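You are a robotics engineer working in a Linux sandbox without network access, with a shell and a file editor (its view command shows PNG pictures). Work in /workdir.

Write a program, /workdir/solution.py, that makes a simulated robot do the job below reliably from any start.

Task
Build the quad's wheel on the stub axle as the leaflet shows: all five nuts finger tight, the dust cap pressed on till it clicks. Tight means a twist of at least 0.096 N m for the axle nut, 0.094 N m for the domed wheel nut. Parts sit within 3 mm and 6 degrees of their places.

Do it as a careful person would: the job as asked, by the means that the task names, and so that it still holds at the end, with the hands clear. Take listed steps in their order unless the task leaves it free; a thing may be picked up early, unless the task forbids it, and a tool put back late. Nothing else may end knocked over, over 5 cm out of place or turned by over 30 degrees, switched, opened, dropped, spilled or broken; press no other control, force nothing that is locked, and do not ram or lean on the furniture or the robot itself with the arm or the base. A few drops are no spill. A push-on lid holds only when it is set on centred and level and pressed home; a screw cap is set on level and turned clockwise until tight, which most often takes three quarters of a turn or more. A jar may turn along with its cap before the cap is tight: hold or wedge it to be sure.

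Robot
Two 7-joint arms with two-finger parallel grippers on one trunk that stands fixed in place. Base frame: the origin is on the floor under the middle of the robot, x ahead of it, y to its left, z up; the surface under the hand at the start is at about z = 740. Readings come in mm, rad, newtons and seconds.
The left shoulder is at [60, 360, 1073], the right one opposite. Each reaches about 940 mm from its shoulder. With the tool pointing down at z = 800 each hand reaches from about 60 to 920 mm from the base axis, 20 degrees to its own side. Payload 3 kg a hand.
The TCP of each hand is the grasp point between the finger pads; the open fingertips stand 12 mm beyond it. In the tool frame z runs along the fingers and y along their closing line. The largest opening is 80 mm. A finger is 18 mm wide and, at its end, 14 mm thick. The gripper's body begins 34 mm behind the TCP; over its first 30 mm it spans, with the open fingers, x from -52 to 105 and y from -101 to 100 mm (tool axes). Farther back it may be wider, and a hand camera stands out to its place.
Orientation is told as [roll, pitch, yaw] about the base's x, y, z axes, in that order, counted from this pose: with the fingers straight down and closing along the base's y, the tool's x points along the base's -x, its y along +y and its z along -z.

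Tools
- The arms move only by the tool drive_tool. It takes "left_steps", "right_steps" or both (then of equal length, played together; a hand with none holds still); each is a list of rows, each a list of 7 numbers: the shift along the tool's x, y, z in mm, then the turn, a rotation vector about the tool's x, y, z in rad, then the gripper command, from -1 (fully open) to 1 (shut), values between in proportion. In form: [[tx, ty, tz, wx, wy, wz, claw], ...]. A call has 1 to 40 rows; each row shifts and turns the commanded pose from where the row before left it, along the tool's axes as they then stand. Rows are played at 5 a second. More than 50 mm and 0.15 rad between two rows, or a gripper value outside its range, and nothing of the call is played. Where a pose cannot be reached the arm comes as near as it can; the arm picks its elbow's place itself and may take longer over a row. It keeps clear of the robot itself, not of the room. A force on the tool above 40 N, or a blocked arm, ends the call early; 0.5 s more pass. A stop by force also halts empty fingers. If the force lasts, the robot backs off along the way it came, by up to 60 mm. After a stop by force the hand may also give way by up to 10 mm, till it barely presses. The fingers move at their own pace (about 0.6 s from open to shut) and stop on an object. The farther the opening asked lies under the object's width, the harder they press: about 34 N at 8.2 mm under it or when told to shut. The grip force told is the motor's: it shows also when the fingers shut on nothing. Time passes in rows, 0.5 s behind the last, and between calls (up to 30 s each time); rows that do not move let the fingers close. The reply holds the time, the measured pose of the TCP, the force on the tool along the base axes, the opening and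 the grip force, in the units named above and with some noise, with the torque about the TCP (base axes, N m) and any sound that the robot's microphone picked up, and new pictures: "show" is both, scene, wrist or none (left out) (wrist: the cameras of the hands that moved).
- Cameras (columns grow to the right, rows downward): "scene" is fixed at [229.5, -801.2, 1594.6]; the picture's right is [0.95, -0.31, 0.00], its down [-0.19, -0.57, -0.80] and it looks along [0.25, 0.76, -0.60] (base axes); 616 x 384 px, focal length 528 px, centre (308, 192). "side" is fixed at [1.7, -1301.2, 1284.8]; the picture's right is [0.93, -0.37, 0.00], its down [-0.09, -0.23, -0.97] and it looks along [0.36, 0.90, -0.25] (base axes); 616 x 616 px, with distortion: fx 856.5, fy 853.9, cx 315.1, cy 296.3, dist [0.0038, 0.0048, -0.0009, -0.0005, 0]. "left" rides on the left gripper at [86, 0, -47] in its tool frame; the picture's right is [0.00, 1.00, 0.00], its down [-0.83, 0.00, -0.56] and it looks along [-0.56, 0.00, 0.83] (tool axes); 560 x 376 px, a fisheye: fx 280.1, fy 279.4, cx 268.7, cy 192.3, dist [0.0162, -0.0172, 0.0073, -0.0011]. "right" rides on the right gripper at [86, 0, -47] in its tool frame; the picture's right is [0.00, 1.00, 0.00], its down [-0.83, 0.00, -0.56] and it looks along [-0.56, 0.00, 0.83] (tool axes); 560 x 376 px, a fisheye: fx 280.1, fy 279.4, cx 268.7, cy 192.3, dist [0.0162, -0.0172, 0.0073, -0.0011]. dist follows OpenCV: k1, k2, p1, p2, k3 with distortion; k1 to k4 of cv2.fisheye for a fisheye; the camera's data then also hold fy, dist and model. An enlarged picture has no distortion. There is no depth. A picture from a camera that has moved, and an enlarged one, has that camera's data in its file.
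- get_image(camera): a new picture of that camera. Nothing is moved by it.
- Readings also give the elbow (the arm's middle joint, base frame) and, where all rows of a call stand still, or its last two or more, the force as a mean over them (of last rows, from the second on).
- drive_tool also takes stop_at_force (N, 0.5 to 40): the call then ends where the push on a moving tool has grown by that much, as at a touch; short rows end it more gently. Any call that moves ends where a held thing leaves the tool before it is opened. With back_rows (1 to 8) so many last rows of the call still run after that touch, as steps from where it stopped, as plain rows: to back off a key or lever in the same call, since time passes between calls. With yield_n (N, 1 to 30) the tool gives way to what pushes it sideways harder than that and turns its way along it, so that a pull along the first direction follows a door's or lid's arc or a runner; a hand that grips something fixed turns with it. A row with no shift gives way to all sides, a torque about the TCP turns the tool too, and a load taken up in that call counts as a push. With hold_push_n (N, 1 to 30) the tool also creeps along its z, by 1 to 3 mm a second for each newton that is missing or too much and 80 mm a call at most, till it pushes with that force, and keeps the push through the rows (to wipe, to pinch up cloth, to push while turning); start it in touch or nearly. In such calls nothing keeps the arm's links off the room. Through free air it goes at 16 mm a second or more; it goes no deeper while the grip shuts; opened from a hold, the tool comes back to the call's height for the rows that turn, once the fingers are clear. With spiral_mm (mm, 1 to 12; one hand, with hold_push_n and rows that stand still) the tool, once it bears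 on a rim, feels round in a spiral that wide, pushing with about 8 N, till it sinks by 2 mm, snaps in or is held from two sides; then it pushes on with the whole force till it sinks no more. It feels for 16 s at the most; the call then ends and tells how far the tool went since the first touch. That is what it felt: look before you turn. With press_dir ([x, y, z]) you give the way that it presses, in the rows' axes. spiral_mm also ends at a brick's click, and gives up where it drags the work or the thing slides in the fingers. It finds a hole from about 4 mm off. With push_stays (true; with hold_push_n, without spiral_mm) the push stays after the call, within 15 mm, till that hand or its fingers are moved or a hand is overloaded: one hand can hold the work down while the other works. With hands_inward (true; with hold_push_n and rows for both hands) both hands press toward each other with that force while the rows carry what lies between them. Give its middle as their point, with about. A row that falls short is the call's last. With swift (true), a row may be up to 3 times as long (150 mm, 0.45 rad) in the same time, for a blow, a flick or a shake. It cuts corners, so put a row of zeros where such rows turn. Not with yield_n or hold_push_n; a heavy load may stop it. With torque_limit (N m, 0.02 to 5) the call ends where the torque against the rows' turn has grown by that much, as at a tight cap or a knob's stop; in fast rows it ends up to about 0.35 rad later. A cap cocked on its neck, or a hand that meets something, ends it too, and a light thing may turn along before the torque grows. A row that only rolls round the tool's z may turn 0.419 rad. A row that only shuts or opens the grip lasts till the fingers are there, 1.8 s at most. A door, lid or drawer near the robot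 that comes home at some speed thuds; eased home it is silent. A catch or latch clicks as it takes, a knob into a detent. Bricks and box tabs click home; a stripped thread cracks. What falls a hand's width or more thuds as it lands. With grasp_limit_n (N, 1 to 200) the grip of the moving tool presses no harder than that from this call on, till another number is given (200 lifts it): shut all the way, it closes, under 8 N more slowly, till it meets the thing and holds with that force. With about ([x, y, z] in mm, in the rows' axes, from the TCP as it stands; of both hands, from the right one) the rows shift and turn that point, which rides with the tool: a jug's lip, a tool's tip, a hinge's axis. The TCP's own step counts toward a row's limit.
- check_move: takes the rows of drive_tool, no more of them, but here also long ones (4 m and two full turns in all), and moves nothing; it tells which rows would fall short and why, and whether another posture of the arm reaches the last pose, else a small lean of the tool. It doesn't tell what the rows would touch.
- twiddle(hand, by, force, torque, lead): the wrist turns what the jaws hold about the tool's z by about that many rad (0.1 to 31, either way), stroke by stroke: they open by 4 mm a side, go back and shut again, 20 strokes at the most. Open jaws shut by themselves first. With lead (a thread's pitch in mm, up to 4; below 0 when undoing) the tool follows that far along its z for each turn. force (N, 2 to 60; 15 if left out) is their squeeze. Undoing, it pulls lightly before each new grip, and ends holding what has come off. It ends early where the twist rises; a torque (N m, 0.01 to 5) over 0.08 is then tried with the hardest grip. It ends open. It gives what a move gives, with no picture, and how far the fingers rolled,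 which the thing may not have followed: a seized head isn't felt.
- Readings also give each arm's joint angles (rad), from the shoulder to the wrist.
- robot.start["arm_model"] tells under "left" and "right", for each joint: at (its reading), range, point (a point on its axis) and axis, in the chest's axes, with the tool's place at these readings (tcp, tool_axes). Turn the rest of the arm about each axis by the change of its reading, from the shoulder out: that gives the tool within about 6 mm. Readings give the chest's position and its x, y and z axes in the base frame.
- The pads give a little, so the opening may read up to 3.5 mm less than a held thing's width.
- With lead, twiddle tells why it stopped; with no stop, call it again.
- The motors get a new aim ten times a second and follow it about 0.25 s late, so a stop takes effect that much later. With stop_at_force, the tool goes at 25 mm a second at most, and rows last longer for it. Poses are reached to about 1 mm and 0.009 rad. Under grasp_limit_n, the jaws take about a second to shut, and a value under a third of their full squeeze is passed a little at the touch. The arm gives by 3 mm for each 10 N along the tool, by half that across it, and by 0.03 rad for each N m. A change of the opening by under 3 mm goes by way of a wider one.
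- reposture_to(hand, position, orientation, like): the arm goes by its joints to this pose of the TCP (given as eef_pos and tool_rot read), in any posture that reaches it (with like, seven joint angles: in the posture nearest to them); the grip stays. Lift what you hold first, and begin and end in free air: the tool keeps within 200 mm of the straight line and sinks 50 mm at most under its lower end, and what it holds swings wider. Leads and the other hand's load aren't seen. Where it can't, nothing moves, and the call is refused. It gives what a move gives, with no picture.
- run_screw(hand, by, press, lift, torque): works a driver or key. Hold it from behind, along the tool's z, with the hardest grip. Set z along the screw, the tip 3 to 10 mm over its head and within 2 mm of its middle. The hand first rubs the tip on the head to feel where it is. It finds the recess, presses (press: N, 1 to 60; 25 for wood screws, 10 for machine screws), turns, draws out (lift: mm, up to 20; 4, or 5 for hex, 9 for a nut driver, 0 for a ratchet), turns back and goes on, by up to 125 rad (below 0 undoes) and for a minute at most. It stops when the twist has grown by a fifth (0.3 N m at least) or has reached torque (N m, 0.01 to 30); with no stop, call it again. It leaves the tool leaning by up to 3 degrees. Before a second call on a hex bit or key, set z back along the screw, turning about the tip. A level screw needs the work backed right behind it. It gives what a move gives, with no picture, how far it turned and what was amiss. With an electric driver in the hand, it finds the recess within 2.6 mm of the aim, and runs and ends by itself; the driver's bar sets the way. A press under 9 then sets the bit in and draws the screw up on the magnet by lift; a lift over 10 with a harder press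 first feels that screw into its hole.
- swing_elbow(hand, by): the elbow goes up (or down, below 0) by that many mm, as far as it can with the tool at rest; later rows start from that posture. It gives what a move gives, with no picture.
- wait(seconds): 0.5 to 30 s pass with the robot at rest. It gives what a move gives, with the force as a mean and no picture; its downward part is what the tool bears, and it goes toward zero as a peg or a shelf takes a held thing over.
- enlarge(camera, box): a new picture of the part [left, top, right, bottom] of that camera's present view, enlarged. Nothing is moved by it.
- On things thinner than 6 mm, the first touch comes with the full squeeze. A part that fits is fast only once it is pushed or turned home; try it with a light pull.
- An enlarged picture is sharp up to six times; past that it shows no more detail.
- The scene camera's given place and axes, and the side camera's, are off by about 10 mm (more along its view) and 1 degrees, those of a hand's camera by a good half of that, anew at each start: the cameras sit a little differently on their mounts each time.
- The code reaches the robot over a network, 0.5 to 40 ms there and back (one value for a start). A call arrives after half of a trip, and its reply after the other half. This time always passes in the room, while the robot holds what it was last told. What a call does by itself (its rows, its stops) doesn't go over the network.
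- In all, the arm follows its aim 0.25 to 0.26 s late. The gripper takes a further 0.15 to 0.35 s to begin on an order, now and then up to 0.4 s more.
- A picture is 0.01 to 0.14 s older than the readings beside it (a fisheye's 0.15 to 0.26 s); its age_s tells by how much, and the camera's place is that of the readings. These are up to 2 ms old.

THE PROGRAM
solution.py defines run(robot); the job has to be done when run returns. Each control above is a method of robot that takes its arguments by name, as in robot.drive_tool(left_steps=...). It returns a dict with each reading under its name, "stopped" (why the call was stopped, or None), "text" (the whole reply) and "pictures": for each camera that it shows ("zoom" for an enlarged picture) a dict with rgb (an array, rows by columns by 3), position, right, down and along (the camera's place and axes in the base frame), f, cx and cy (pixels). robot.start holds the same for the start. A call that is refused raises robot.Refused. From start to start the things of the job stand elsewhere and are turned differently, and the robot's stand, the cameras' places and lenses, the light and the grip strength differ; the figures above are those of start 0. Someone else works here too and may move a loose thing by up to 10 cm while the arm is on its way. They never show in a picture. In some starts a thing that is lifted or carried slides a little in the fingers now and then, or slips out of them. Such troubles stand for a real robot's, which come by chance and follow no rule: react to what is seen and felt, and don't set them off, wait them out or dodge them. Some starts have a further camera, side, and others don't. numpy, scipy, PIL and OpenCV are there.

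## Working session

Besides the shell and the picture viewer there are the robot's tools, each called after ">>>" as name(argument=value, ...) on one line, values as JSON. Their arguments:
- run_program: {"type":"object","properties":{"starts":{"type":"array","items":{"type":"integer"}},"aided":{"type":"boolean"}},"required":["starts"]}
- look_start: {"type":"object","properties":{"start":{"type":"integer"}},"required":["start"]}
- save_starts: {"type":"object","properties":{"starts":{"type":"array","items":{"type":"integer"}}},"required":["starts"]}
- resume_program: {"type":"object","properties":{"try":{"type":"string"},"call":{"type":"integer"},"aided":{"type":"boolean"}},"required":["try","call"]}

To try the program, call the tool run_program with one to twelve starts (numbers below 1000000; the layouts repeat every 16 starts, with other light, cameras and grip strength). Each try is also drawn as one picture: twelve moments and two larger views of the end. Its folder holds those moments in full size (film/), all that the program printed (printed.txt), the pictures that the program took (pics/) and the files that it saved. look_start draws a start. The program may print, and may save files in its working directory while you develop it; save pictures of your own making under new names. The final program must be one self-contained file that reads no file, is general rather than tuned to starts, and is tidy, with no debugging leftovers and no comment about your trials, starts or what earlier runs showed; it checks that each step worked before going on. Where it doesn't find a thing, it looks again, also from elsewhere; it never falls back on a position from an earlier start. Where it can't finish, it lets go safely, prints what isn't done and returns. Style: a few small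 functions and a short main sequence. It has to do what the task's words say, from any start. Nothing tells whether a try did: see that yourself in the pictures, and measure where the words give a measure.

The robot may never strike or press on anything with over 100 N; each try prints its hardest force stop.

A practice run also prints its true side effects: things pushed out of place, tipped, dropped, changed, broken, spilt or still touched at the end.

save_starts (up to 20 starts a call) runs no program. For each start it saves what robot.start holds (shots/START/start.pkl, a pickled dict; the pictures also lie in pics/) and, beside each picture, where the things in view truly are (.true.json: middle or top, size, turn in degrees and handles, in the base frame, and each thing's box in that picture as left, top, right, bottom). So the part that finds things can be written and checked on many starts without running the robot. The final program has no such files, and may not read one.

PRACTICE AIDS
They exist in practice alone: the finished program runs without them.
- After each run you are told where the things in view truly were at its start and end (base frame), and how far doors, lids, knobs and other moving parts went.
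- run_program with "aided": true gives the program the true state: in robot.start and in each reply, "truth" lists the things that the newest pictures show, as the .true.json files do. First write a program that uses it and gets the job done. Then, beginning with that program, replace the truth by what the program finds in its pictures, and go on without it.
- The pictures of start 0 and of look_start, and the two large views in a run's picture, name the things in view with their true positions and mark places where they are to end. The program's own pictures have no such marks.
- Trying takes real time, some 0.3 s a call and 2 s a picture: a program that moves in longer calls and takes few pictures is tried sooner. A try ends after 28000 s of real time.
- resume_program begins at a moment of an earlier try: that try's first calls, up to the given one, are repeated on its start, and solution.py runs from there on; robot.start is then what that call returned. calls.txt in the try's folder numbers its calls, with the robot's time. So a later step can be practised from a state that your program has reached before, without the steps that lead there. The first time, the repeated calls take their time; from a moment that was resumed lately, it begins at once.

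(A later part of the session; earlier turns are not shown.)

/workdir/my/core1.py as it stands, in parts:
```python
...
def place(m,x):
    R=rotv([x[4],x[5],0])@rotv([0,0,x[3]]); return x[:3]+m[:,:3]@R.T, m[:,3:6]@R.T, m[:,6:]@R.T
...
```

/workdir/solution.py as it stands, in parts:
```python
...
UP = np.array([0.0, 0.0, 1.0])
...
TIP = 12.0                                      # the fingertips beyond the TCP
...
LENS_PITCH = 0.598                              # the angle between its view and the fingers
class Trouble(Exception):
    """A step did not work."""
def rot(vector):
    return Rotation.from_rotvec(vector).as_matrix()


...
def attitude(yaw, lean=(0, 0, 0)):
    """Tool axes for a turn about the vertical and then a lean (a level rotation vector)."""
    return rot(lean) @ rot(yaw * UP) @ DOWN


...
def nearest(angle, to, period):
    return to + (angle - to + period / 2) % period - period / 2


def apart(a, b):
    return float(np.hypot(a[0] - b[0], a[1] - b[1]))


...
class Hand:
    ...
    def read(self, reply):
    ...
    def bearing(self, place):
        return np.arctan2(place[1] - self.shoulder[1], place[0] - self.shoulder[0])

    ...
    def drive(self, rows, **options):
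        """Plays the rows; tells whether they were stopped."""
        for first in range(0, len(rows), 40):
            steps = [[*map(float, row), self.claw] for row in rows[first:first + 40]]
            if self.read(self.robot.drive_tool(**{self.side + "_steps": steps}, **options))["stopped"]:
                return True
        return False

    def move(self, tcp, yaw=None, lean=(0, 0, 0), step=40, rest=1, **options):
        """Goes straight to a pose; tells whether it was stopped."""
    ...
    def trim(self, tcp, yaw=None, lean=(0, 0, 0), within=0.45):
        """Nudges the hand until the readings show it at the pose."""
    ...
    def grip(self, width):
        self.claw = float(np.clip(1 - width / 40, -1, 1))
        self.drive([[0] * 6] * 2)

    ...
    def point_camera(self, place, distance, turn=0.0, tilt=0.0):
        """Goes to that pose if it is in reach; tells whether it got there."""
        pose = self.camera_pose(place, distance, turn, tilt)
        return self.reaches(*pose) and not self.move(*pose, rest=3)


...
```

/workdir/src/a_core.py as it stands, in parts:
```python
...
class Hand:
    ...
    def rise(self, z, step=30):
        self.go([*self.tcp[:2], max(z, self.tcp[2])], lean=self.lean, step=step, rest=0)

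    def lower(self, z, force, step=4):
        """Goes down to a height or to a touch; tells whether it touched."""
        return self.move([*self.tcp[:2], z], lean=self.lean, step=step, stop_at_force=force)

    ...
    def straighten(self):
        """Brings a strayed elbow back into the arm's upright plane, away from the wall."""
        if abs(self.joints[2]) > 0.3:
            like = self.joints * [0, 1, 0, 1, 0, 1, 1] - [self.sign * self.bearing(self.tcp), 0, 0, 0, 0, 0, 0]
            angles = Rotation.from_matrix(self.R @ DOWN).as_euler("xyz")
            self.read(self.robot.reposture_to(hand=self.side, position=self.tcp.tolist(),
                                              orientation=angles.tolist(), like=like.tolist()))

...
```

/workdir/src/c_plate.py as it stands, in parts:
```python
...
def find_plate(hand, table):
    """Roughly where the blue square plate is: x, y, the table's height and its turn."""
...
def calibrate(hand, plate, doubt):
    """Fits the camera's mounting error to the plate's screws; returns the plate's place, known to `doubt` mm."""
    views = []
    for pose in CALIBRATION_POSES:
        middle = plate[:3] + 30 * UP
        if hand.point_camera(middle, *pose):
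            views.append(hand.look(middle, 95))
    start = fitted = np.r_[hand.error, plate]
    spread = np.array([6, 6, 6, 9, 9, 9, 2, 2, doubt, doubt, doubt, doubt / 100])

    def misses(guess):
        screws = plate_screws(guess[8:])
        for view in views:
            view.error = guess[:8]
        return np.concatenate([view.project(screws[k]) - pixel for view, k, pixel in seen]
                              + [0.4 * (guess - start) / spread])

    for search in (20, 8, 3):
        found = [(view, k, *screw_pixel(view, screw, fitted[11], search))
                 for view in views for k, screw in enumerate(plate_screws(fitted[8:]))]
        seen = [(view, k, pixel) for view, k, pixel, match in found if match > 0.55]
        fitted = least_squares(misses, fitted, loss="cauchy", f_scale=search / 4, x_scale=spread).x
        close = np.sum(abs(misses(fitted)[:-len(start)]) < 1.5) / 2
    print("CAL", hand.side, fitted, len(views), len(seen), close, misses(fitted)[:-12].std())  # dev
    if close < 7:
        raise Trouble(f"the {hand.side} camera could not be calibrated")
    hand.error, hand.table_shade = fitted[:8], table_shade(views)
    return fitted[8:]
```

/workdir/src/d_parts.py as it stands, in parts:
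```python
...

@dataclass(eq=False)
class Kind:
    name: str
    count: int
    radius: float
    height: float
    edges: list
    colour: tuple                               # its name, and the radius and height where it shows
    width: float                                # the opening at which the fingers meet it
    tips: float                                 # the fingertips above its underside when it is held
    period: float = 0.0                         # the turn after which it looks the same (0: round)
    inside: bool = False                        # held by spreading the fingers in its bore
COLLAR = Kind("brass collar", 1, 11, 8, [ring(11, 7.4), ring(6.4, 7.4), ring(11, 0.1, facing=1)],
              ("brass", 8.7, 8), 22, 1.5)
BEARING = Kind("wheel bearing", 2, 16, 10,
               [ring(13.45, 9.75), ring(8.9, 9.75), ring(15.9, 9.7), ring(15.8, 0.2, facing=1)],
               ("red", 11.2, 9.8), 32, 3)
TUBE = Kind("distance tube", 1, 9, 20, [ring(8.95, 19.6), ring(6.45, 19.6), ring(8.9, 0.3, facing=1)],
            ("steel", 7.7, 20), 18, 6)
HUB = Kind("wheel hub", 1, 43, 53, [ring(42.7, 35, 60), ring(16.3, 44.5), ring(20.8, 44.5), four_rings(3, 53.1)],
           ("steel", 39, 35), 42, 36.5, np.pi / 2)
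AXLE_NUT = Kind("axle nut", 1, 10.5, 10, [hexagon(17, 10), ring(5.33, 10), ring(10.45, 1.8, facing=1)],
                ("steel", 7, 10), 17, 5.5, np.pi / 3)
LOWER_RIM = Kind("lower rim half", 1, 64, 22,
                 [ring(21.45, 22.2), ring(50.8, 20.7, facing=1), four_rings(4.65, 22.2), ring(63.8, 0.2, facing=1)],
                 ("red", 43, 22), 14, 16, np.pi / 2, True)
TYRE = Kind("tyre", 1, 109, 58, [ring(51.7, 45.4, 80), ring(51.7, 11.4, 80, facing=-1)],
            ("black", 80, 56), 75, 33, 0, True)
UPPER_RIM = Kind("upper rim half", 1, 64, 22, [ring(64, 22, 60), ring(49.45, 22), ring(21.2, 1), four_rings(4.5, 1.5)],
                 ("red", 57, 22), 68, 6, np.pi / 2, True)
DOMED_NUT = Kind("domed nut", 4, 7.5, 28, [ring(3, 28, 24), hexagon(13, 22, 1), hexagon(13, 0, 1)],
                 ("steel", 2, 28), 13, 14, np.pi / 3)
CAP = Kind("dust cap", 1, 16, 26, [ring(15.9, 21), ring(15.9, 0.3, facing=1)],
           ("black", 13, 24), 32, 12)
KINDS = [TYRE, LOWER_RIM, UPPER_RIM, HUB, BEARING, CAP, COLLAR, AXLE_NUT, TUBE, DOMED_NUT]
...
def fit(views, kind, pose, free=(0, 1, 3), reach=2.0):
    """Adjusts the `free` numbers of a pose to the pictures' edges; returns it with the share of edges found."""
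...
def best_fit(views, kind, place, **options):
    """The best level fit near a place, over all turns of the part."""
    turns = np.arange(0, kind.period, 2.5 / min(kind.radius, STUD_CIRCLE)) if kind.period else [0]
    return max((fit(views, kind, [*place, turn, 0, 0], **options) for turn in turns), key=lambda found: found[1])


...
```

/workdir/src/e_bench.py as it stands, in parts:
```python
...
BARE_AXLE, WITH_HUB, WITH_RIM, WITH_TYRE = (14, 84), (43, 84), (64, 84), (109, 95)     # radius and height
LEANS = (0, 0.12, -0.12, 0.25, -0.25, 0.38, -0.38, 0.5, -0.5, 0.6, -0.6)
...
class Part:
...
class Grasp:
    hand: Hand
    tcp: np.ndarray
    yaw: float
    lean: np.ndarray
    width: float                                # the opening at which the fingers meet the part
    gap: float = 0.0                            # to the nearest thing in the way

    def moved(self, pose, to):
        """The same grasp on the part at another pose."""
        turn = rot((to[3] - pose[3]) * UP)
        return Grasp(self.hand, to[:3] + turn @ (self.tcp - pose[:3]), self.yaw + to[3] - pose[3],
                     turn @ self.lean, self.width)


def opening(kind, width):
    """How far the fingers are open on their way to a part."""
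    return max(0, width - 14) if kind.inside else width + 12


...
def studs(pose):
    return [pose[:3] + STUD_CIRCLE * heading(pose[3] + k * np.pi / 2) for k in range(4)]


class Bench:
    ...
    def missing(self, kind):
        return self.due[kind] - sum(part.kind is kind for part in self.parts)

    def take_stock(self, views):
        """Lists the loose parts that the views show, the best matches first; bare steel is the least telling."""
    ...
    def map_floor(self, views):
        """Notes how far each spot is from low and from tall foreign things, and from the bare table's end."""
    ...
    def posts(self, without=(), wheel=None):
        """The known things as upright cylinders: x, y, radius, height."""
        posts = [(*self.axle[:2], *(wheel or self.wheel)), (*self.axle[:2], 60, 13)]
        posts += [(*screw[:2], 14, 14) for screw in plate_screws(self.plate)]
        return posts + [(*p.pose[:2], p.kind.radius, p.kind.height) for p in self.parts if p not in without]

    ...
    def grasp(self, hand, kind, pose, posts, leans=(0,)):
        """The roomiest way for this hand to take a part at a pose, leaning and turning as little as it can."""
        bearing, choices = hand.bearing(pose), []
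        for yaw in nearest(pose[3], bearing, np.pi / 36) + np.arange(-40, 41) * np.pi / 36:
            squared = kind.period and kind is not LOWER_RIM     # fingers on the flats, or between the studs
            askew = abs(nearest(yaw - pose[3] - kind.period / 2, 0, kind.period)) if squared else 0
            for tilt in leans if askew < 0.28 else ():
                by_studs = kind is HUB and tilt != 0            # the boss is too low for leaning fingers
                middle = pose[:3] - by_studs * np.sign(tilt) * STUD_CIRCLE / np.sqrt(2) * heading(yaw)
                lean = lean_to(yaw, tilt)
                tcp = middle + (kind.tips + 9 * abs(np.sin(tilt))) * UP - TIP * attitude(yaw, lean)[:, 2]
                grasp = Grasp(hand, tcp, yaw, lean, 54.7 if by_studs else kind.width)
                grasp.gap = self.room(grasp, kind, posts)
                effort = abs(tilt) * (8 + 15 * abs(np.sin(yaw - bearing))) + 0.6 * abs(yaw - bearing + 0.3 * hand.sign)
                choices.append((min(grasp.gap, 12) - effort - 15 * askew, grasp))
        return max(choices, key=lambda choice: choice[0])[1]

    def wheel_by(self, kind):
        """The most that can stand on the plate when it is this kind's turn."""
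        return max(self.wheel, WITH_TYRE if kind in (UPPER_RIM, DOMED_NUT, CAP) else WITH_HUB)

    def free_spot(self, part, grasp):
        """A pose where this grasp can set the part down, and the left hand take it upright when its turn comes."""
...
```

View /workdir/my/m1.png

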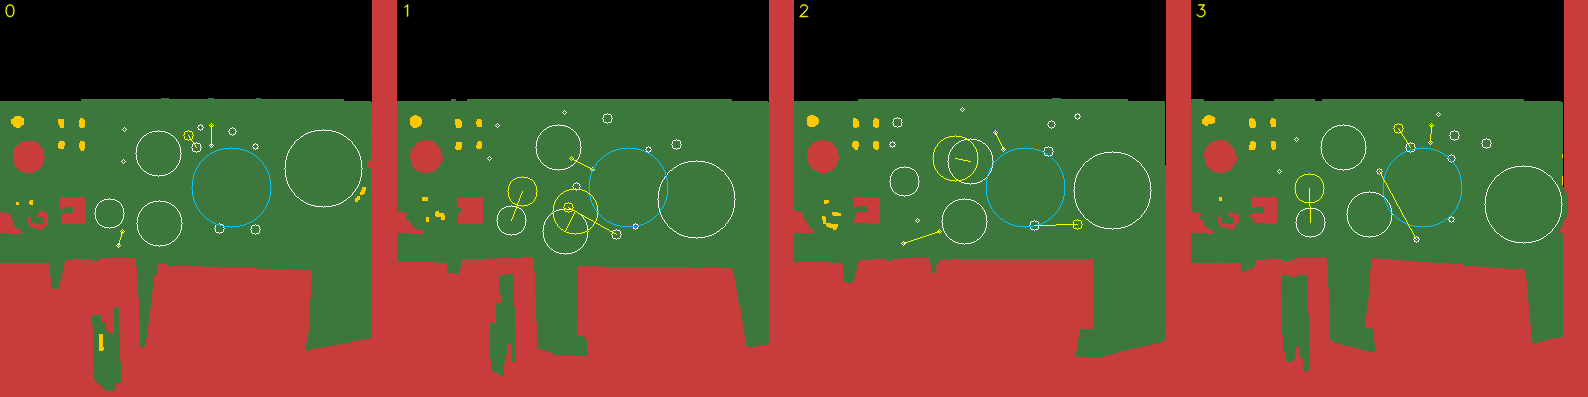

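```bash
cd /workdir; python3 - <<'E'
p='src/e_bench.py'; s=open(p).read()
s=s.replace('''                choices.append((min(grasp.gap, 12) - effort - 15 * askew, grasp))
        return max(choices, key=lambda choice: choice[0])[1]
''','''                grasp.worth = 4 * min(grasp.gap, 5) + min(grasp.gap, 12) - effort - 15 * askew
                choices.append(grasp)
        return max(choices, key=lambda choice: choice.worth)
''')
s=s.replace('''    gap: float = 0.0                            # to the nearest thing in the way
''','''    gap: float = 0.0                            # to the nearest thing in the way
    worth: float = 0.0
''')
s=s.replace('''        return max(self.wheel, WITH_TYRE if kind in (UPPER_RIM, DOMED_NUT, CAP) else WITH_HUB)
''','''        late = kind in (UPPER_RIM, DOMED_NUT, CAP)
        return max(self.wheel, WITH_TYRE if late else WITH_RIM if kind is TYRE else WITH_HUB)
''')
s=s.replace('''@dataclass
class Grasp:''','''@dataclass
class Load:
    """A part in a hand."""
    kind: Kind
    offset: np.ndarray                          # its underside's middle, in tool axes
    turn: float                                 # its turn less the hand's
    width: float


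@dataclass
class Grasp:''')
open(p,'w').write(s)
E
cat > src/f_work.py <<'E'

# ---------------------------------------------------------------- finding, taking and moving parts

CRUISE, CARRY = 175, 105                        # above the table: an empty hand's TCP, a carried part's underside
TILES = [(110, 230), (110, 30), (110, -170), (110, -370), (-110, -370), (-110, -170), (-110, 30), (-110, 230)]
VIEWPOINTS = [(0, 0, 330), (-25, 40, 310), (25, -40, 350)]      # each new survey shifts its tiles and its distance


def survey(bench):
    """Looks over the whole bench and lists the loose parts anew."""
    hand, views = bench.left, []
    *shift, distance = VIEWPOINTS[bench.surveys % len(VIEWPOINTS)]
    bench.surveys += 1
    hand.grip(80)
    hand.go(bench.axle + 280 * UP)
    middles = [bench.axle + [*np.add(tile, shift), 0] for tile in TILES]
    for middle in sorted(middles, key=lambda place: apart(place, hand.shoulder) < 580):
        near = apart(middle, hand.shoulder) < 580
        for pose in [(0, -LENS_PITCH)] if near else [(-np.pi, LENS_PITCH), (-np.pi, 0.85)]:
            if hand.point_camera(middle, distance, *pose):
                break
        TAG[0] = "wide"; wide = hand.look(middle, 400); TAG[0] = "tile"  # dev
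        views.append((wide, hand.look(middle, 165), middle))
    hand.go(bench.axle + 280 * UP)
    hand.straighten()
    bench.take_stock(views)
    bench.map_floor(views)
    say(bench, "survey: missing", [k.name for k in KINDS if bench.missing(k)])  # dev


def park(bench, hand):
    hand.rise(bench.axle[2] + CRUISE)
    hand.go(hand.home, nearest(0, hand.bearing(hand.home), 2 * np.pi), rest=0)


def approach(bench, grasp, above):
    """Takes the empty hand from on high to a pose over a grasp; it turns where there is room for that."""
    hand, high = grasp.hand, bench.axle[2] + CRUISE
    other = bench.right if hand is bench.left else bench.left
    if apart(other.tcp, other.home) > 20:
        park(bench, other)
    hand.rise(high)
    if abs(grasp.yaw - hand.yaw) > 0.3 or hand.lean @ hand.lean > 0.01:
        hand.go([*bench.axle[:2], high] if hand is bench.left else hand.home, grasp.yaw, rest=0)
        hand.straighten()
    hand.go([*grasp.tcp[:2], high], grasp.yaw, grasp.lean, rest=0)
    hand.go(grasp.tcp + above * UP, grasp.yaw, grasp.lean, step=25, rest=3)


def take(bench, part, grasp):
    """Looks at the part from close by, grips it and lifts it."""
    hand, kind = grasp.hand, part.kind
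    hand.rise(bench.axle[2] + CRUISE)
    hand.grip(opening(kind, grasp.width))
    approach(bench, grasp, max(62 - kind.tips, 40))
    TAG[0] = "hover " + kind.name  # dev
    pose, share = fit([hand.look(part.pose[:3] + kind.height / 2 * UP, kind.radius + 12)], kind, part.pose, reach=2.5)
    say(bench, "hover", kind.name, hand.side, pose[:2], pose[:4] - part.pose[:4], round(share, 2), "gap", round(grasp.gap, 1), "lean", round(np.linalg.norm(grasp.lean), 2), truth_near(bench, pose))  # dev
    if share < 0.7:
        raise Trouble(f"the {kind.name} is no longer where it was seen")
    grasp, part.pose = grasp.moved(part.pose, pose), pose
    hand.trim(grasp.tcp + (hand.tcp[2] - grasp.tcp[2]) * UP, grasp.yaw, grasp.lean, within=1.5)
    if hand.move(grasp.tcp + UP, grasp.yaw, grasp.lean, step=10, stop_at_force=5):
        raise Trouble(f"the fingers met something on their way to the {kind.name}")
    hand.trim(grasp.tcp, grasp.yaw, grasp.lean)
    hand.grip(grasp.width + 12 if kind.inside else 0)
    if abs(hand.width - grasp.width) > 3.5:
        say(bench, "width", hand.width)  # dev
        hand.grip(opening(kind, grasp.width))
        raise Trouble(f"the fingers missed the {kind.name}")
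    hand.load = Load(kind, (pose[:3] - hand.tcp) @ hand.R * [1, 0, 1], pose[3] - hand.yaw, hand.width)
    bench.parts.remove(part)
    hand.rise(hand.tcp[2] + 10, step=6)
    hand.rise(hand.tcp[2] + CARRY - 10)


def held_pose(hand):
    return np.r_[hand.tcp + hand.R @ hand.load.offset, hand.yaw + hand.load.turn, 0, 0]


def carry(bench, hand, place, yaw, lean=(0, 0, 0)):
    """Brings the held part's underside to a place, from above."""
    tcp = place - attitude(yaw, lean) @ hand.load.offset
    hand.rise(hand.tcp[2] + bench.axle[2] + CARRY - held_pose(hand)[2])
    hand.go([*tcp[:2], hand.tcp[2]], yaw, lean, step=30, rest=0)
    hand.go(tcp + UP, yaw, lean, step=20)
    hand.trim(tcp, yaw, lean)


def release(hand):
    hand.grip(opening(hand.load.kind, hand.load.width + 1))


def set_down(bench, hand, pose):
    """Puts the held part on the table at a pose."""
    turn = pose[3] - held_pose(hand)[3]
    carry(bench, hand, pose[:3] + 8 * UP, hand.yaw + turn, rot(turn * UP) @ hand.lean)
    hand.lower(hand.tcp[2] - 14, force=5, step=2)
    bench.parts.append(Part(hand.load.kind, np.r_[held_pose(hand)[:2], pose[2], held_pose(hand)[3:]]))
    release(hand)
    hand.rise(hand.tcp[2] + 30, step=12)


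def ferry(bench, part):
    """Moves a part to where the left hand can take it upright; a neighbour that hems it in goes first."""
    def best_grasp(part, without):
        return max((bench.grasp(hand, part.kind, part.pose, bench.posts(without), LEANS)
                    for hand in (bench.left, bench.right)), key=lambda grasp: grasp.worth)

    grasp = best_grasp(part, [part])
    if grasp.gap < 3:
        neighbours = [(other, best_grasp(other, [other])) for other in bench.parts
                      if other is not part and apart(other.pose, part.pose) < other.kind.radius + 110]
        part, grasp = max([(part, grasp)] + [choice for choice in neighbours if choice[1].gap > 3],
                          key=lambda choice: best_grasp(part, [part, choice[0]]).gap)
    if grasp.gap < 1:
        raise Trouble(f"no hand can get at the {part.kind.name}")
    spot = bench.free_spot(part, grasp)
    take(bench, part, grasp)
    set_down(bench, grasp.hand, spot)


def direct_grasp(bench, part, wheel=None):
    """The left hand's upright grasp on a part, beside that wheel; it has no gap where the part lies under it."""
    grasp = bench.grasp(bench.left, part.kind, part.pose, bench.posts([part], wheel))
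    grasp.gap = min(grasp.gap, apart(part.pose, bench.axle) - (wheel or bench.wheel)[0] - part.kind.radius)
    return grasp


def fetch(bench, kind):
    """Ends with a part of this kind upright in the left hand."""
    for _ in range(4):
        choices = [(part, direct_grasp(bench, part)) for part in bench.parts if part.kind is kind]
        if not choices:
            raise Trouble(f"no {kind.name} was found")
        part, grasp = max(choices, key=lambda choice: choice[1].gap)
        if grasp.gap > 4:
            return take(bench, part, grasp)
        ferry(bench, part)
    raise Trouble(f"the {kind.name} could not be brought within reach")


def clear_wheel_room(bench):
    """Moves aside the parts that the growing wheel would cover or hem in."""
    for part in list(bench.parts):
        wheel = bench.wheel_by(part.kind)
        if part in bench.parts and apart(part.pose, bench.axle) < 220 and direct_grasp(bench, part, wheel).gap < 4:
            ferry(bench, part)


def free_hands(bench):
    """After trouble: whatever a hand still holds goes back on the table, and the hands go up."""
    for hand in (bench.left, bench.right):
        if hand.load and abs(hand.width - hand.load.width) < 3:
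            part, grasp = Part(hand.load.kind, held_pose(hand)), Grasp(hand, hand.tcp, hand.yaw, hand.lean, hand.width)
            set_down(bench, hand, bench.free_spot(part, grasp))
        hand.load = None
        hand.rise(bench.axle[2] + CRUISE, step=15)
E
cat > my/dev.py <<'E'


# ---- dev only
import pickle
np.set_printoptions(precision=2,suppress=True,linewidth=170)
LOG=[]; CALLS=[]; TAG=[""]; TRUTH={}
_look=Hand.look
class _Spy:
    def __init__(s,robot): s.r=robot; s.start=robot.start; s.t=0; s.last=robot.start; s.Refused=robot.Refused; s.truth=[]
    def __getattr__(s,k):
        f=getattr(s.r,k)
        def g(**a):
            s.last=f(**a); s.t=s.last.get("t",s.t)
            if k=="enlarge": s.truth=s.last.get("truth") or []
            else:
                ex=" | ".join(l for l in s.last["text"].split("\n") if l and not l.startswith(("left_","right_","t:","chest","left joints","right joints")))
                CALLS.append((k,{x:(y if "steps" not in x else (len(y),np.sum(y,0).round(2).tolist())) for x,y in a.items()},TAG[0],{x:y for x,y in s.last.items() if x not in ("pictures","text")},ex))
            return s.last
        return g
def look(self,place,radius):
    v=_look(self,place,radius); r=self.robot.last; pic=dict(r["pictures"]["zoom"]); pic["jpg"]=cv2.imencode(".png",pic.pop("rgb"))[1]
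    LOG.append(dict(tag=TAG[0],pic=pic,tcp=self.tcp,width=self.width,error=self.error.copy(),place=np.array(place),truth=r.get("truth"),t=self.robot.t,side=self.side,shade=self.table_shade,load=self.load and (self.load.kind.name,self.load.offset,self.load.turn)))
    return v
Hand.look=look
NOTES=[]
def say(bench,*a):
    NOTES.append(" ".join(str(x) for x in (round(bench.left.robot.t),)+a))
def truth_near(bench,pose,r=12):
    return [(t["name"][-8:],t["centre"][:2],t["foot_top_z"][0]-740,t["yaw"],t["tilt"]) for t in bench.left.robot.truth if apart(t["centre"],pose)<r]
def dump():
    pickle.dump(LOG,open("log.pkl","wb")); pickle.dump(CALLS,open("calls.pkl","wb")); open("notes.txt","w").write("\n".join(NOTES)+"\n")
_run=run
def run(robot):
    robot=_Spy(robot)
    try: _run(robot)
    finally: dump(); print("t",robot.t)
E
cat > src/g_build.py <<'E'

# ---------------------------------------------------------------- building the wheel

ENTRY = 87                                      # a part's underside just over the axle's tip


def inspect(bench, kind, pose, edges=None):
    """Fits a part on the wheel to two pictures from either side; returns its pose and the share of edges found."""
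    hand, views = bench.left, []
    middle = pose[:3] + kind.height * UP
    hand.rise(bench.axle[2] + 135)
    for side in (-1, 1):
        above = [*pose[:2], bench.axle[2] + 150] + hand.R @ [-25, 55 * side, 0]
        hand.go(above, rest=3)
        TAG[0] = "inspect " + kind.name  # dev
        views.append(hand.look(middle, min(kind.radius, 70) + 12))
    found, share = fit(views, kind, pose, free=(0, 1, 2, 3))
    say(bench, "inspect", kind.name, found[:4] - pose[:4], round(share, 2), truth_near(bench, pose, 5)[-3:])  # dev
    return found, share


def bring(bench, place, turn=None):
    """Holds the fetched part upright at a place over the wheel, turned as given or as it comes."""
    hand, load = bench.left, bench.left.load
    yaw = np.clip(hand.yaw - hand.bearing(place), -2.6, 1.0) + hand.bearing(place)
    if turn is not None:
        yaw = nearest(turn - load.turn, yaw, load.kind.period or np.pi / 2)
    carry(bench, hand, place, yaw)
    TAG[0] = "held " + load.kind.name  # dev
    pose, share = fit([hand.look(place + load.kind.height / 2 * UP, min(load.kind.radius, 70) + 12)], load.kind, held_pose(hand))
    say(bench, "held", load.kind.name, (pose[:3] - held_pose(hand)[:3]) @ hand.R, round(pose[3] - held_pose(hand)[3], 2), round(share, 2), "w", hand.width, truth_near(bench, pose, 5)[-1:])  # dev


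def sink(bench, depth, slack=1.5):
    """Lowers the held part till its underside is at that height, feeling round where it catches on an edge."""
    hand = bench.left
    for _ in range(3):
        left = held_pose(hand)[2] - bench.axle[2] - depth
        if left > slack:
            hand.lower(hand.tcp[2] - left - 1, force=6)
        say(bench, "sink", held_pose(hand)[:3] - bench.axle, hand.force)  # dev
        if held_pose(hand)[2] - bench.axle[2] - depth < slack:
            return
        hand.drive([[0] * 6] * 2, hold_push_n=6, spiral_mm=3)
        say(bench, "spiral", held_pose(hand)[:3] - bench.axle, hand.force, CALLS[-1][-1])  # dev
    raise Trouble(f"the {hand.load.kind.name} did not go down")


def slide_on(bench, kind, seat, depth):
    fetch(bench, kind)
    bring(bench, bench.axle + ENTRY * UP)
    sink(bench, depth)
    pose = np.r_[bench.axle + seat * UP, held_pose(bench.left)[3:]]
    release(bench.left)
    bench.due[kind] -= 1
    return inspect(bench, kind, pose)[0]


def lay_on(bench, kind, seat, depth, turn):
    fetch(bench, kind)
    bring(bench, np.r_[bench.hub[:2], bench.axle[2] + 97], turn)
    sink(bench, depth)
    pose = np.r_[bench.hub[:2], bench.axle[2] + seat, held_pose(bench.left)[3:]]
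    bench.left.grip(10.5) if kind is LOWER_RIM else release(bench.left)
    bench.due[kind] -= 1
    return inspect(bench, kind, pose)[0]


def screw_on(bench, kind, place, seat, floor, pitch, turn=None):
    hand = bench.left
    fetch(bench, kind)
    bring(bench, np.r_[place[:2], bench.axle[2] + ENTRY], turn)
    hand.lower(hand.tcp[2] - 22, force=4, step=1)
    say(bench, "nut down", held_pose(hand)[:3] - bench.axle, hand.force)
    hand.load = None
    for _ in range(12):
        if hand.tcp[2] - TIP - bench.axle[2] < floor + 1.5:
            hand.grip(kind.width + 8)
            hand.trim(np.r_[place[:2], bench.axle[2] + TIP + floor + 2])
        hand.read(hand.robot.twiddle(hand="left", by=6.28, lead=pitch, torque=0.18))
        TAG[0] = "twiddle"
        hand.look(hand.tcp - 12 * UP, 25)
        say(bench, "tw", hand.tcp - np.r_[place[:2], bench.axle[2] + TIP], hand.width, hand.twist, CALLS[-1][-1], truth_near(bench, place, 5)[-1:])
        if "twist" in CALLS[-1][-1] and "no stop" not in CALLS[-1][-1]:
            break
    hand.grip(kind.width + 8)
    bench.due[kind] -= 1
    return inspect(bench, kind, np.r_[place[:2], bench.axle[2] + seat, hand.yaw + np.pi / 6, 0, 0])[0]


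def attempt(bench, step, *what):
    for tries_left in (2, 1, 0):
        try:
            return step(bench, *what)
        except Trouble as trouble:
            say(bench, "TROUBLE", trouble, CALLS[-1][-1])  # dev
            free_hands(bench)
            if not tries_left:
                raise
            survey(bench)


def run(robot):
    left, right = Hand(robot, "left"), Hand(robot, "right")
    right.go(right.home, 0)
    TAG[0] = "cal"  # dev
    plate = calibrate(left, find_plate(left, 740), 10)
    bench = Bench(left, right, plate)
    park(bench, left)
    TAG[0] = "calR"  # dev
    calibrate(right, plate, 0.1)
    park(bench, right)
    survey(bench)
    attempt(bench, slide_on, COLLAR, 20, 42)
    attempt(bench, slide_on, BEARING, 28, 42)
    attempt(bench, slide_on, TUBE, 38, 38)
    attempt(bench, clear_wheel_room)
    bench.hub = attempt(bench, slide_on, HUB, 28, 28)
    bench.wheel = WITH_HUB
    attempt(bench, slide_on, BEARING, 58, 69)
    attempt(bench, screw_on, AXLE_NUT, bench.axle, 68, 73.5, 1.5)
    bench.hub = best_fit([left.look(bench.axle + 65 * UP, 55)], HUB, bench.axle + 28 * UP)[0]
    bench.hub = inspect(bench, HUB, bench.hub)[0]
    attempt(bench, lay_on, LOWER_RIM, 43, 61, bench.hub[3])
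    bench.wheel = WITH_RIM
    attempt(bench, lay_on, TYRE, 36, 36, bench.hub[3] + np.pi / 4 + left.yaw * 0)
    bench.wheel = WITH_TYRE
    attempt(bench, lay_on, UPPER_RIM, 65, 65, bench.hub[3])
    attempt(bench, screw_on, DOMED_NUT, studs(bench.hub)[0], 67, 88, 1.25)
    park(bench, left)
E
python3 - <<'E'
p='/workdir/src/g_build.py'; s=open(p).read()
s=s.replace('''        yaw = nearest(turn - load.turn, yaw, load.kind.period or np.pi / 2)
''','''        yaw = nearest(turn - load.turn, yaw, load.kind.period) if load.kind.period else nearest(turn, yaw, np.pi / 2)
''').replace(" + left.yaw * 0","")
open(p,'w').write(s)
p='/workdir/src/c_plate.py'; s=open(p).read()
s=s.replace('''print("CAL", hand.side, fitted, len(views), len(seen), close, misses(fitted)[:-12].std())''','''NOTES.append(f"CAL {hand.side} {fitted} {len(views)} {len(seen)} {close} {misses(fitted)[:-12].std():.2f}")''')
open(p,'w').write(s)
p='/workdir/src/d_parts.py'; s=open(p).read()
s=s.replace('("red", 43, 22), 14, 16,','("red", 43, 22), 14, 17.5,')
open(p,'w').write(s)
E
cat > mk.sh <<'E'
cd /workdir; cat src/*.py my/dev.py $1 > solution.py; python3 -m pyflakes solution.py 2>/dev/null; python3 -c "import solution"
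E
sh mk.sh
```

```text
(no output)
```

```bash
cd /workdir; sed -i 's/("red", 11.2, 9.8), 32, 3)/("red", 11.2, 9.8), 32, 5)/' src/d_parts.py; sed -i 's/BEARING, 58, 69)/BEARING, 58, 68)/' src/g_build.py; sh mk.sh
```

```text
(no output)
```

>>> run_program(starts=[0], aided=true)

```text
start 0: the program ran to its end; ended at 1173 s after 479 calls; force stops 0; side effects: none; picture: runs/018_start0/film.png
truly, at the start (base frame, mm): brass collar middle [431.0, 367.0, 744.0], turned 159.0 degrees; distance tube middle [490.0, 541.0, 750.0], turned -158.0 degrees; wheel bearing middle [492.0, 210.0, 745.0], turned -63.0 degrees; wheel bearing middle [528.0, 333.0, 745.0], turned 34.0 degrees; wheel hub middle [741.0, -82.0, 766.0], turned 13.0 degrees; red rim half middle [722.0, 75.0, 751.0], turned -69.0 degrees; red rim half middle [534.0, 95.0, 751.0], turned 162.0 degrees; knobbly tyre middle [678.0, 509.0, 769.0], turned -23.0 degrees; axle nut middle [734.0, 197.0, 745.0], turned -86.0 degrees; domed wheel nut middle [454.0, -18.0, 754.0], turned -3.0 degrees; domed wheel nut middle [519.0, -107.0, 754.0], turned 13.0 degrees; domed wheel nut middle [449.0, -57.0, 754.0], turned -112.0 degrees; domed wheel nut middle [612.0, -50.0, 754.0], turned 119.0 degrees; black dust cap middle [758.0, 278.0, 753.0], turned -7.0 degrees; copper-wound armature middle [698.0, -187.0, 809.0], turned -90.0 degrees; brass brush holder middle [521.0, -162.0, 747.0], turned 5.0 degrees
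truly, at the end (base frame, mm): brass collar middle [638.0, 245.0, 764.0], turned -94.0 degrees; distance tube middle [638.0, 245.0, 788.0], turned -124.0 degrees; wheel bearing middle [638.0, 245.0, 773.0], turned 47.0 degrees; wheel bearing middle [638.0, 245.0, 803.0], turned 166.0 degrees; wheel hub middle [637.0, 245.0, 794.0], turned -164.0 degrees; red rim half middle [638.0, 245.0, 794.0], turned -74.0 degrees; red rim half middle [637.0, 246.0, 817.0], turned 107.0 degrees; knobbly tyre middle [638.0, 246.0, 805.0], turned -2.0 degrees; axle nut middle [638.0, 245.0, 814.0], turned -119.0 degrees; domed wheel nut middle [454.0, -18.0, 754.0], turned -3.0 degrees; domed wheel nut middle [519.0, -107.0, 754.0], turned 13.0 degrees; domed wheel nut middle [449.0, -57.0, 754.0], turned -112.0 degrees; domed wheel nut middle [653.0, 274.0, 822.0], turned -169.0 degrees; black dust cap middle [793.0, 354.0, 753.0], turned -1.0 degrees; motor bearing middle [458.0, -397.0, 745.0], turned -90.0 degrees; motor bearing middle [458.0, -332.0, 745.0], turned -90.0 degrees
t 1172.8
```

```bash
cd /workdir; cut -c1-330 runs/018_start0/notes.txt
```

```text
CAL left [ -2.76  -1.94   3.88  -5.08  -8.3    4.84   0.8    2.54 637.7  244.84 739.84   1.57] 9 35 35.0 0.36
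CAL right [ -2.16   2.53  -0.32   0.94  -2.53   5.8    0.95   1.82 637.84 244.86 739.92   1.57] 5 19 19.0 0.22
100 survey: missing []
136 hover brass collar left [430.8  367.42] [0.18 0.33 0.   0.  ] 0.97 gap 42.5 lean 0.0 [('s collar', [431.0, 367.0], 0.0, 159.0, 0)]
156 held brass collar [0.03 0.22 0.  ] 0.0 0.86 w 21.2 [('s collar', [638.0, 245.0], 87.0, 159.0, 1)]
158 sink [ 1.14  0.29 66.9 ] [ 0.  -0.5 -0.2]
166 spiral [-0.07 -0.15 37.3 ] [0.4 0.5 0. ] the left tool went since the first touch: [-0.6, -0.2, 0.0] | stopped in row 2 (left hand): it sank and bears again, or is held from two sides; the commanded pose is now the measured one
166 sink [-0.07 -0.15 37.3 ] [0.4 0.5 0. ]
172 inspect brass collar [ 0.14  0.3  -0.18  0.  ] 0.68 [('s collar', [638.0, 245.0], 20.0, 159.0, 0)]
179 hover wheel bearing left [491.94 210.55] [-0.04  1.28  0.    0.  ] 0.96 gap 28.1 lean 0.0 [(' bearing', [492.0, 210.0], 0.0, -63.0, 0)]
194 held wheel bearing [-0.04  0.21  0.  ] 0.0 0.88 w 30.1 [(' bearing', [638.0, 244.0], 87.0, -64.0, 0)]
197 sink [-0.13  0.34 41.9 ] [0.3 2.4 1.1]
203 inspect wheel bearing [-0.09  0.48 -0.76  0.  ] 0.68 [('s collar', [638.0, 245.0], 20.0, 159.0, 0), (' bearing', [638.0, 245.0], 28.0, -64.0, 0)]
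216 hover distance tube left [490.25 540.78] [0.3  0.22 0.   0.  ] 0.95 gap 4.4 lean 0.0 [('nce tube', [490.0, 541.0], 0.0, -158.0, 0)]
239 held distance tube [0.3 0.1 0. ] 0.0 0.86 w 17.2 [(' bearing', [638.0, 245.0], 28.0, -64.0, 0)]
241 sink [ 0.3  -0.66 66.4 ] [-0.1  1.7 -1.8]
249 spiral [-0.22 -0.45 38.  ] [0.4 1.  1.5] the left tool went since the first touch: [-0.6, 0.1, 0.0] | stopped in row 2 (left hand): it sank and bears again, or is held from two sides; the commanded pose is now the measured one
249 sink [-0.22 -0.45 38.  ] [0.4 1.  1.5]
255 inspect distance tube [-0.39 -0.07 -0.47  0.  ] 0.78 [('s collar', [638.0, 245.0], 20.0, 159.0, 0), ('nce tube', [638.0, 245.0], 38.0, 124.0, 0), (' bearing', [638.0, 245.0], 28.0, -64.0, 0)]
266 hover dust cap left [757.33 278.75] [-0.18  0.44  0.    0.  ] 0.87 gap 30.5 lean 0.0 [('dust cap', [758.0, 278.0], 0.0, -7.0, 0)]
305 hover wheel hub right [740.9  -82.22] [-0.19 -0.22  0.   -0.  ] 0.9 gap 12.1 lean 0.0 [('heel hub', [741.0, -82.0], 0.0, 13.0, 0)]
344 hover wheel hub left [496.84 236.6 ] [-0.15  0.72  0.    0.01] 0.86 gap 46.0 lean 0.0 [('heel hub', [497.0, 236.0], 0.0, 45.0, 0)]
359 held wheel hub [ 0.14  0.53 -0.  ] 0.01 0.77 w 40.4 [('heel hub', [638.0, 244.0], 86.0, 45.0, 0)]
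363 sink [-0.26 -2.23 38.3 ] [-1.1  0.2 -2.1]
366 spiral [ 0.32  0.06 28.  ] [-0.5  0.7 -2.1] the left tool went since the first touch: [-0.4, 2.1, -9.7] | stopped in row 2 (left hand): it sank and bears again, or is held from two sides; the commanded pose is now the measured one
366 sink [ 0.32  0.06 28.  ] [-0.5  0.7 -2.1]
372 inspect wheel hub [ 0.49 -0.13 -1.43 -0.  ] 0.88 [('nce tube', [638.0, 245.0], 38.0, 123.0, 0), (' bearing', [638.0, 245.0], 28.0, -66.0, 0), ('heel hub', [638.0, 245.0], 28.0, 45.0, 0)]
379 hover wheel bearing left [527.29 333.61] [-0.34  0.71  0.    0.  ] 0.94 gap 22.2 lean 0.0 [(' bearing', [528.0, 333.0], 0.0, 34.0, 0)]
402 held wheel bearing [ 0.39  0.27 -0.  ] 0.0 0.79 w 30.1 [('heel hub', [638.0, 245.0], 28.0, 45.0, 0)]
403 sink [-0.22 -0.42 76.2 ] [-0.6  0.3  1.2]
413 spiral [ 0.14  1.69 68.6 ] [-0.2 -0.4 -0.3] the left tool went since the first touch: [0.4, 2.4, -7.6] | stopped in row 2 (left hand): it sank and bears again, or is held from two sides; the commanded pose is now the measured one
413 sink [ 0.14  1.69 68.6 ] [-0.2 -0.4 -0.3]
419 inspect wheel bearing [ 0.26  0.15 -1.19  0.  ] 0.65 [(' bearing', [638.0, 245.0], 28.0, -64.0, 0), (' bearing', [638.0, 245.0], 58.0, 48.0, 0), ('heel hub', [638.0, 246.0], 28.0, 48.0, 0)]
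431 hover axle nut left [733.58 196.65] [ 0.14 -0.25  0.   -0.02] 0.8 gap 12.0 lean 0.0 [('axle nut', [734.0, 197.0], 0.0, -86.0, 0)]
449 held axle nut [0.07 0.69 0.  ] -0.01 0.78 w 16.0 [('axle nut', [638.0, 245.0], 87.0, -70.0, 0)]
451 nut down [ 0.23 -0.7  82.4 ] [ 0.9  1.7 -1.1]
488 tw [-0.3  -0.34 83.86] 26.3 -0.0 fingers rolled: 6.283 | strokes: 3 [('axle nut', [638.0, 245.0], 76.0, -70.0, 0)]
516 tw [ 0.1  -0.24 82.76] 26.3 0.03 fingers rolled: 6.283 | strokes: 3 [('axle nut', [638.0, 245.0], 75.0, -70.0, 0)]
545 tw [-0.4  -0.14 81.76] 26.3 -0.01 fingers rolled: 6.283 | strokes: 3 [('axle nut', [638.0, 245.0], 73.0, -70.0, 0)]
588 tw [-0.2  -0.34 79.96] 27.4 -0.03 fingers rolled: 6.283 | strokes: 4 [('axle nut', [638.0, 245.0], 72.0, -117.0, 0)]
617 tw [ 0.1  -0.34 78.96] 26.5 -0.0 fingers rolled: 6.283 | strokes: 4 [('axle nut', [638.0, 245.0], 70.0, -118.0, 0)]
646 tw [-0.4  -0.74 77.36] 26.6 0.04 fingers rolled: 6.283 | strokes: 4 [('axle nut', [638.0, 245.0], 69.0, -116.0, 0)]
675 tw [-0.6  -1.34 79.66] 9.2 -0.0 fingers rolled: 0.559 | strokes: 1 | stopped: the grip shut on nothing [('axle nut', [638.0, 245.0], 69.0, -119.0, 0)]
717 tw [-0.8   0.46 83.06] 36.5 -0.04 fingers rolled: 6.283 | strokes: 5 [('axle nut', [638.0, 245.0], 69.0, -119.0, 0)]
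747 tw [-0.1  -0.84 81.46] 17.2 -0.0 fingers rolled: 1.868 | strokes: 3 | stopped: the twist at the wrist rose to the torque asked for [('axle nut', [638.0, 245.0], 69.0, -119.0, 0)]
752 inspect axle nut [ 0.27  0.4   0.27 -0.08] 0.67 [(' bearing', [638.0, 245.0], 58.0, 167.0, 0), ('heel hub', [638.0, 246.0], 28.0, -164.0, 0), ('axle nut', [638.0, 245.0], 69.0, -119.0, 0)]
757 inspect wheel hub [-0.18 -0.11 -0.62 -0.  ] 0.9 [(' bearing', [638.0, 245.0], 58.0, 167.0, 0), ('heel hub', [638.0, 246.0], 28.0, -164.0, 0), ('axle nut', [638.0, 245.0], 69.0, -119.0, 0)]
766 hover lower rim half left [722.3   74.79] [0.01 0.11 0.   0.  ] 0.97 gap 48.2 lean 0.0 [('rim half', [722.0, 75.0], 0.0, -69.0, 180)]
786 held lower rim half [ 0.58  0.04 -0.  ] -0.0 1.0 w 14.9 [('axle nut', [638.0, 245.0], 69.0, -119.0, 0)]
788 sink [ 0.4   1.74 61.4 ] [-1.2  0.6  0.7]
794 inspect lower rim half [-1.33 -0.98  0.94 -0.  ] 0.73 [('heel hub', [637.0, 245.0], 28.0, -164.0, 0), ('rim half', [637.0, 244.0], 43.0, -75.0, 180), ('axle nut', [638.0, 245.0], 69.0, -119.0, 0)]
803 hover tyre left [677.46 509.54] [0.34 0.01 0.   0.  ] 0.85 gap 14.5 lean 0.0 [('bly tyre', [678.0, 509.0], 0.0, -23.0, 0)]
826 held tyre [-0.51  0.29 -0.  ] 0.0 0.82 w 75.5 [('axle nut', [638.0, 245.0], 69.0, -119.0, 0)]
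830 sink [ 0.49  1.17 35.8 ] [ 0.2  1.9 -0.5]
836 inspect tyre [-0.5  -0.07  0.04  0.  ] 0.8 [('rim half', [638.0, 245.0], 43.0, -75.0, 180), ('bly tyre', [638.0, 246.0], 36.0, -3.0, 0), ('axle nut', [638.0, 245.0], 69.0, -119.0, 0)]
844 hover upper rim half left [533.92  94.93] [ 0.36  0.16  0.   -0.  ] 0.89 gap 9.7 lean 0.0 [('rim half', [534.0, 95.0], 0.0, 162.0, 0)]
863 held upper rim half [-0.54  0.04 -0.  ] 0.0 0.8 w 69.4 [('axle nut', [638.0, 245.0], 69.0, -119.0, 0)]
866 sink [-0.36  0.77 65.2 ] [ 0.2 -0.1 -0.5]
872 inspect upper rim half [-1.55 -0.31  0.49  0.  ] 0.82 [('rim half', [637.0, 246.0], 65.0, 106.0, 0), ('bly tyre', [638.0, 246.0], 36.0, -3.0, 0), ('axle nut', [638.0, 245.0], 69.0, -119.0, 0)]
880 hover domed nut left [611.39 -49.55] [ 0.42  1.1   0.   -0.02] 1.0 gap 32.0 lean 0.0 [('heel nut', [612.0, -50.0], 0.0, 119.0, 0)]
894 held domed nut [-0.15  0.38 -0.  ] 0.02 0.96 w 12.3 [('heel nut', [655.0, 274.0], 87.0, 119.0, 0)]
896 nut down [16.11 29.31 80.1 ] [-1.4 -0.7  2.2]
915 tw [-1.34 -0.62 94.26] 21.2 -0.03 fingers rolled: 6.283 | strokes: 3 []
944 tw [-1.94 -0.52 94.76] 21.2 -0.02 fingers rolled: 6.283 | strokes: 3 []
972 tw [-1.74 -0.82 94.16] 21.1 -0.01 fingers rolled: 6.283 | strokes: 3 [('heel nut', [653.0, 274.0], 75.0, 30.0, 0)]
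1000 tw [-1.94 -0.82 92.86] 23.1 -0.03 fingers rolled: 6.283 | strokes: 3 [('heel nut', [653.0, 274.0], 73.0, 31.0, 0)]
1028 tw [-2.24 -0.62 91.76] 23.1 -0.03 fingers rolled: 6.283 | strokes: 3 [('heel nut', [652.0, 274.0], 72.0, 32.0, 0)]
1056 tw [-2.14 -0.62 91.16] 23.3 -0.03 fingers rolled: 6.283 | strokes: 3 [('heel nut', [652.0, 274.0], 71.0, 60.0, 0)]
1090 tw [-2.44 -0.52 91.26] 41.5 -0.02 fingers rolled: 6.283 | strokes: 3 [('heel nut', [652.0, 274.0], 70.0, 60.0, 0)]
1119 tw [-2.54 -0.52 91.26] 21.2 -0.01 fingers rolled: 6.283 | strokes: 3 [('heel nut', [652.0, 274.0], 68.0, 63.0, 0)]
1156 tw [-2.24 -0.32 96.26] 0.0 -0.01 fingers rolled: 5.533 | strokes: 3 | stopped: the grip shut on nothing [('heel nut', [653.0, 274.0], 68.0, -169.0, 0)]
1158 tw [-2.14 -0.32 96.36] 0.0 -0.03 fingers rolled: 0.0 | strokes: 0 | stopped: the jaws are shut, and hold nothing [('heel nut', [653.0, 274.0], 68.0, -169.0, 0)]
1160 tw [-2.14 -0.32 96.36] 0.0 0.02 fingers rolled: 0.0 | strokes: 0 | stopped: the jaws are shut, and hold nothing [('heel nut', [653.0, 274.0], 68.0, -169.0, 0)]
1162 tw [-2.14 -0.32 96.36] 0.0 -0.01 fingers rolled: 0.0 | strokes: 0 | stopped: the jaws are shut, and hold nothing [('heel nut', [653.0, 274.0], 68.0, -169.0, 0)]
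1168 inspect domed nut [-1.61 -0.98  0.4  -0.22] 0.91 [('heel nut', [653.0, 274.0], 68.0, -169.0, 0)]
```

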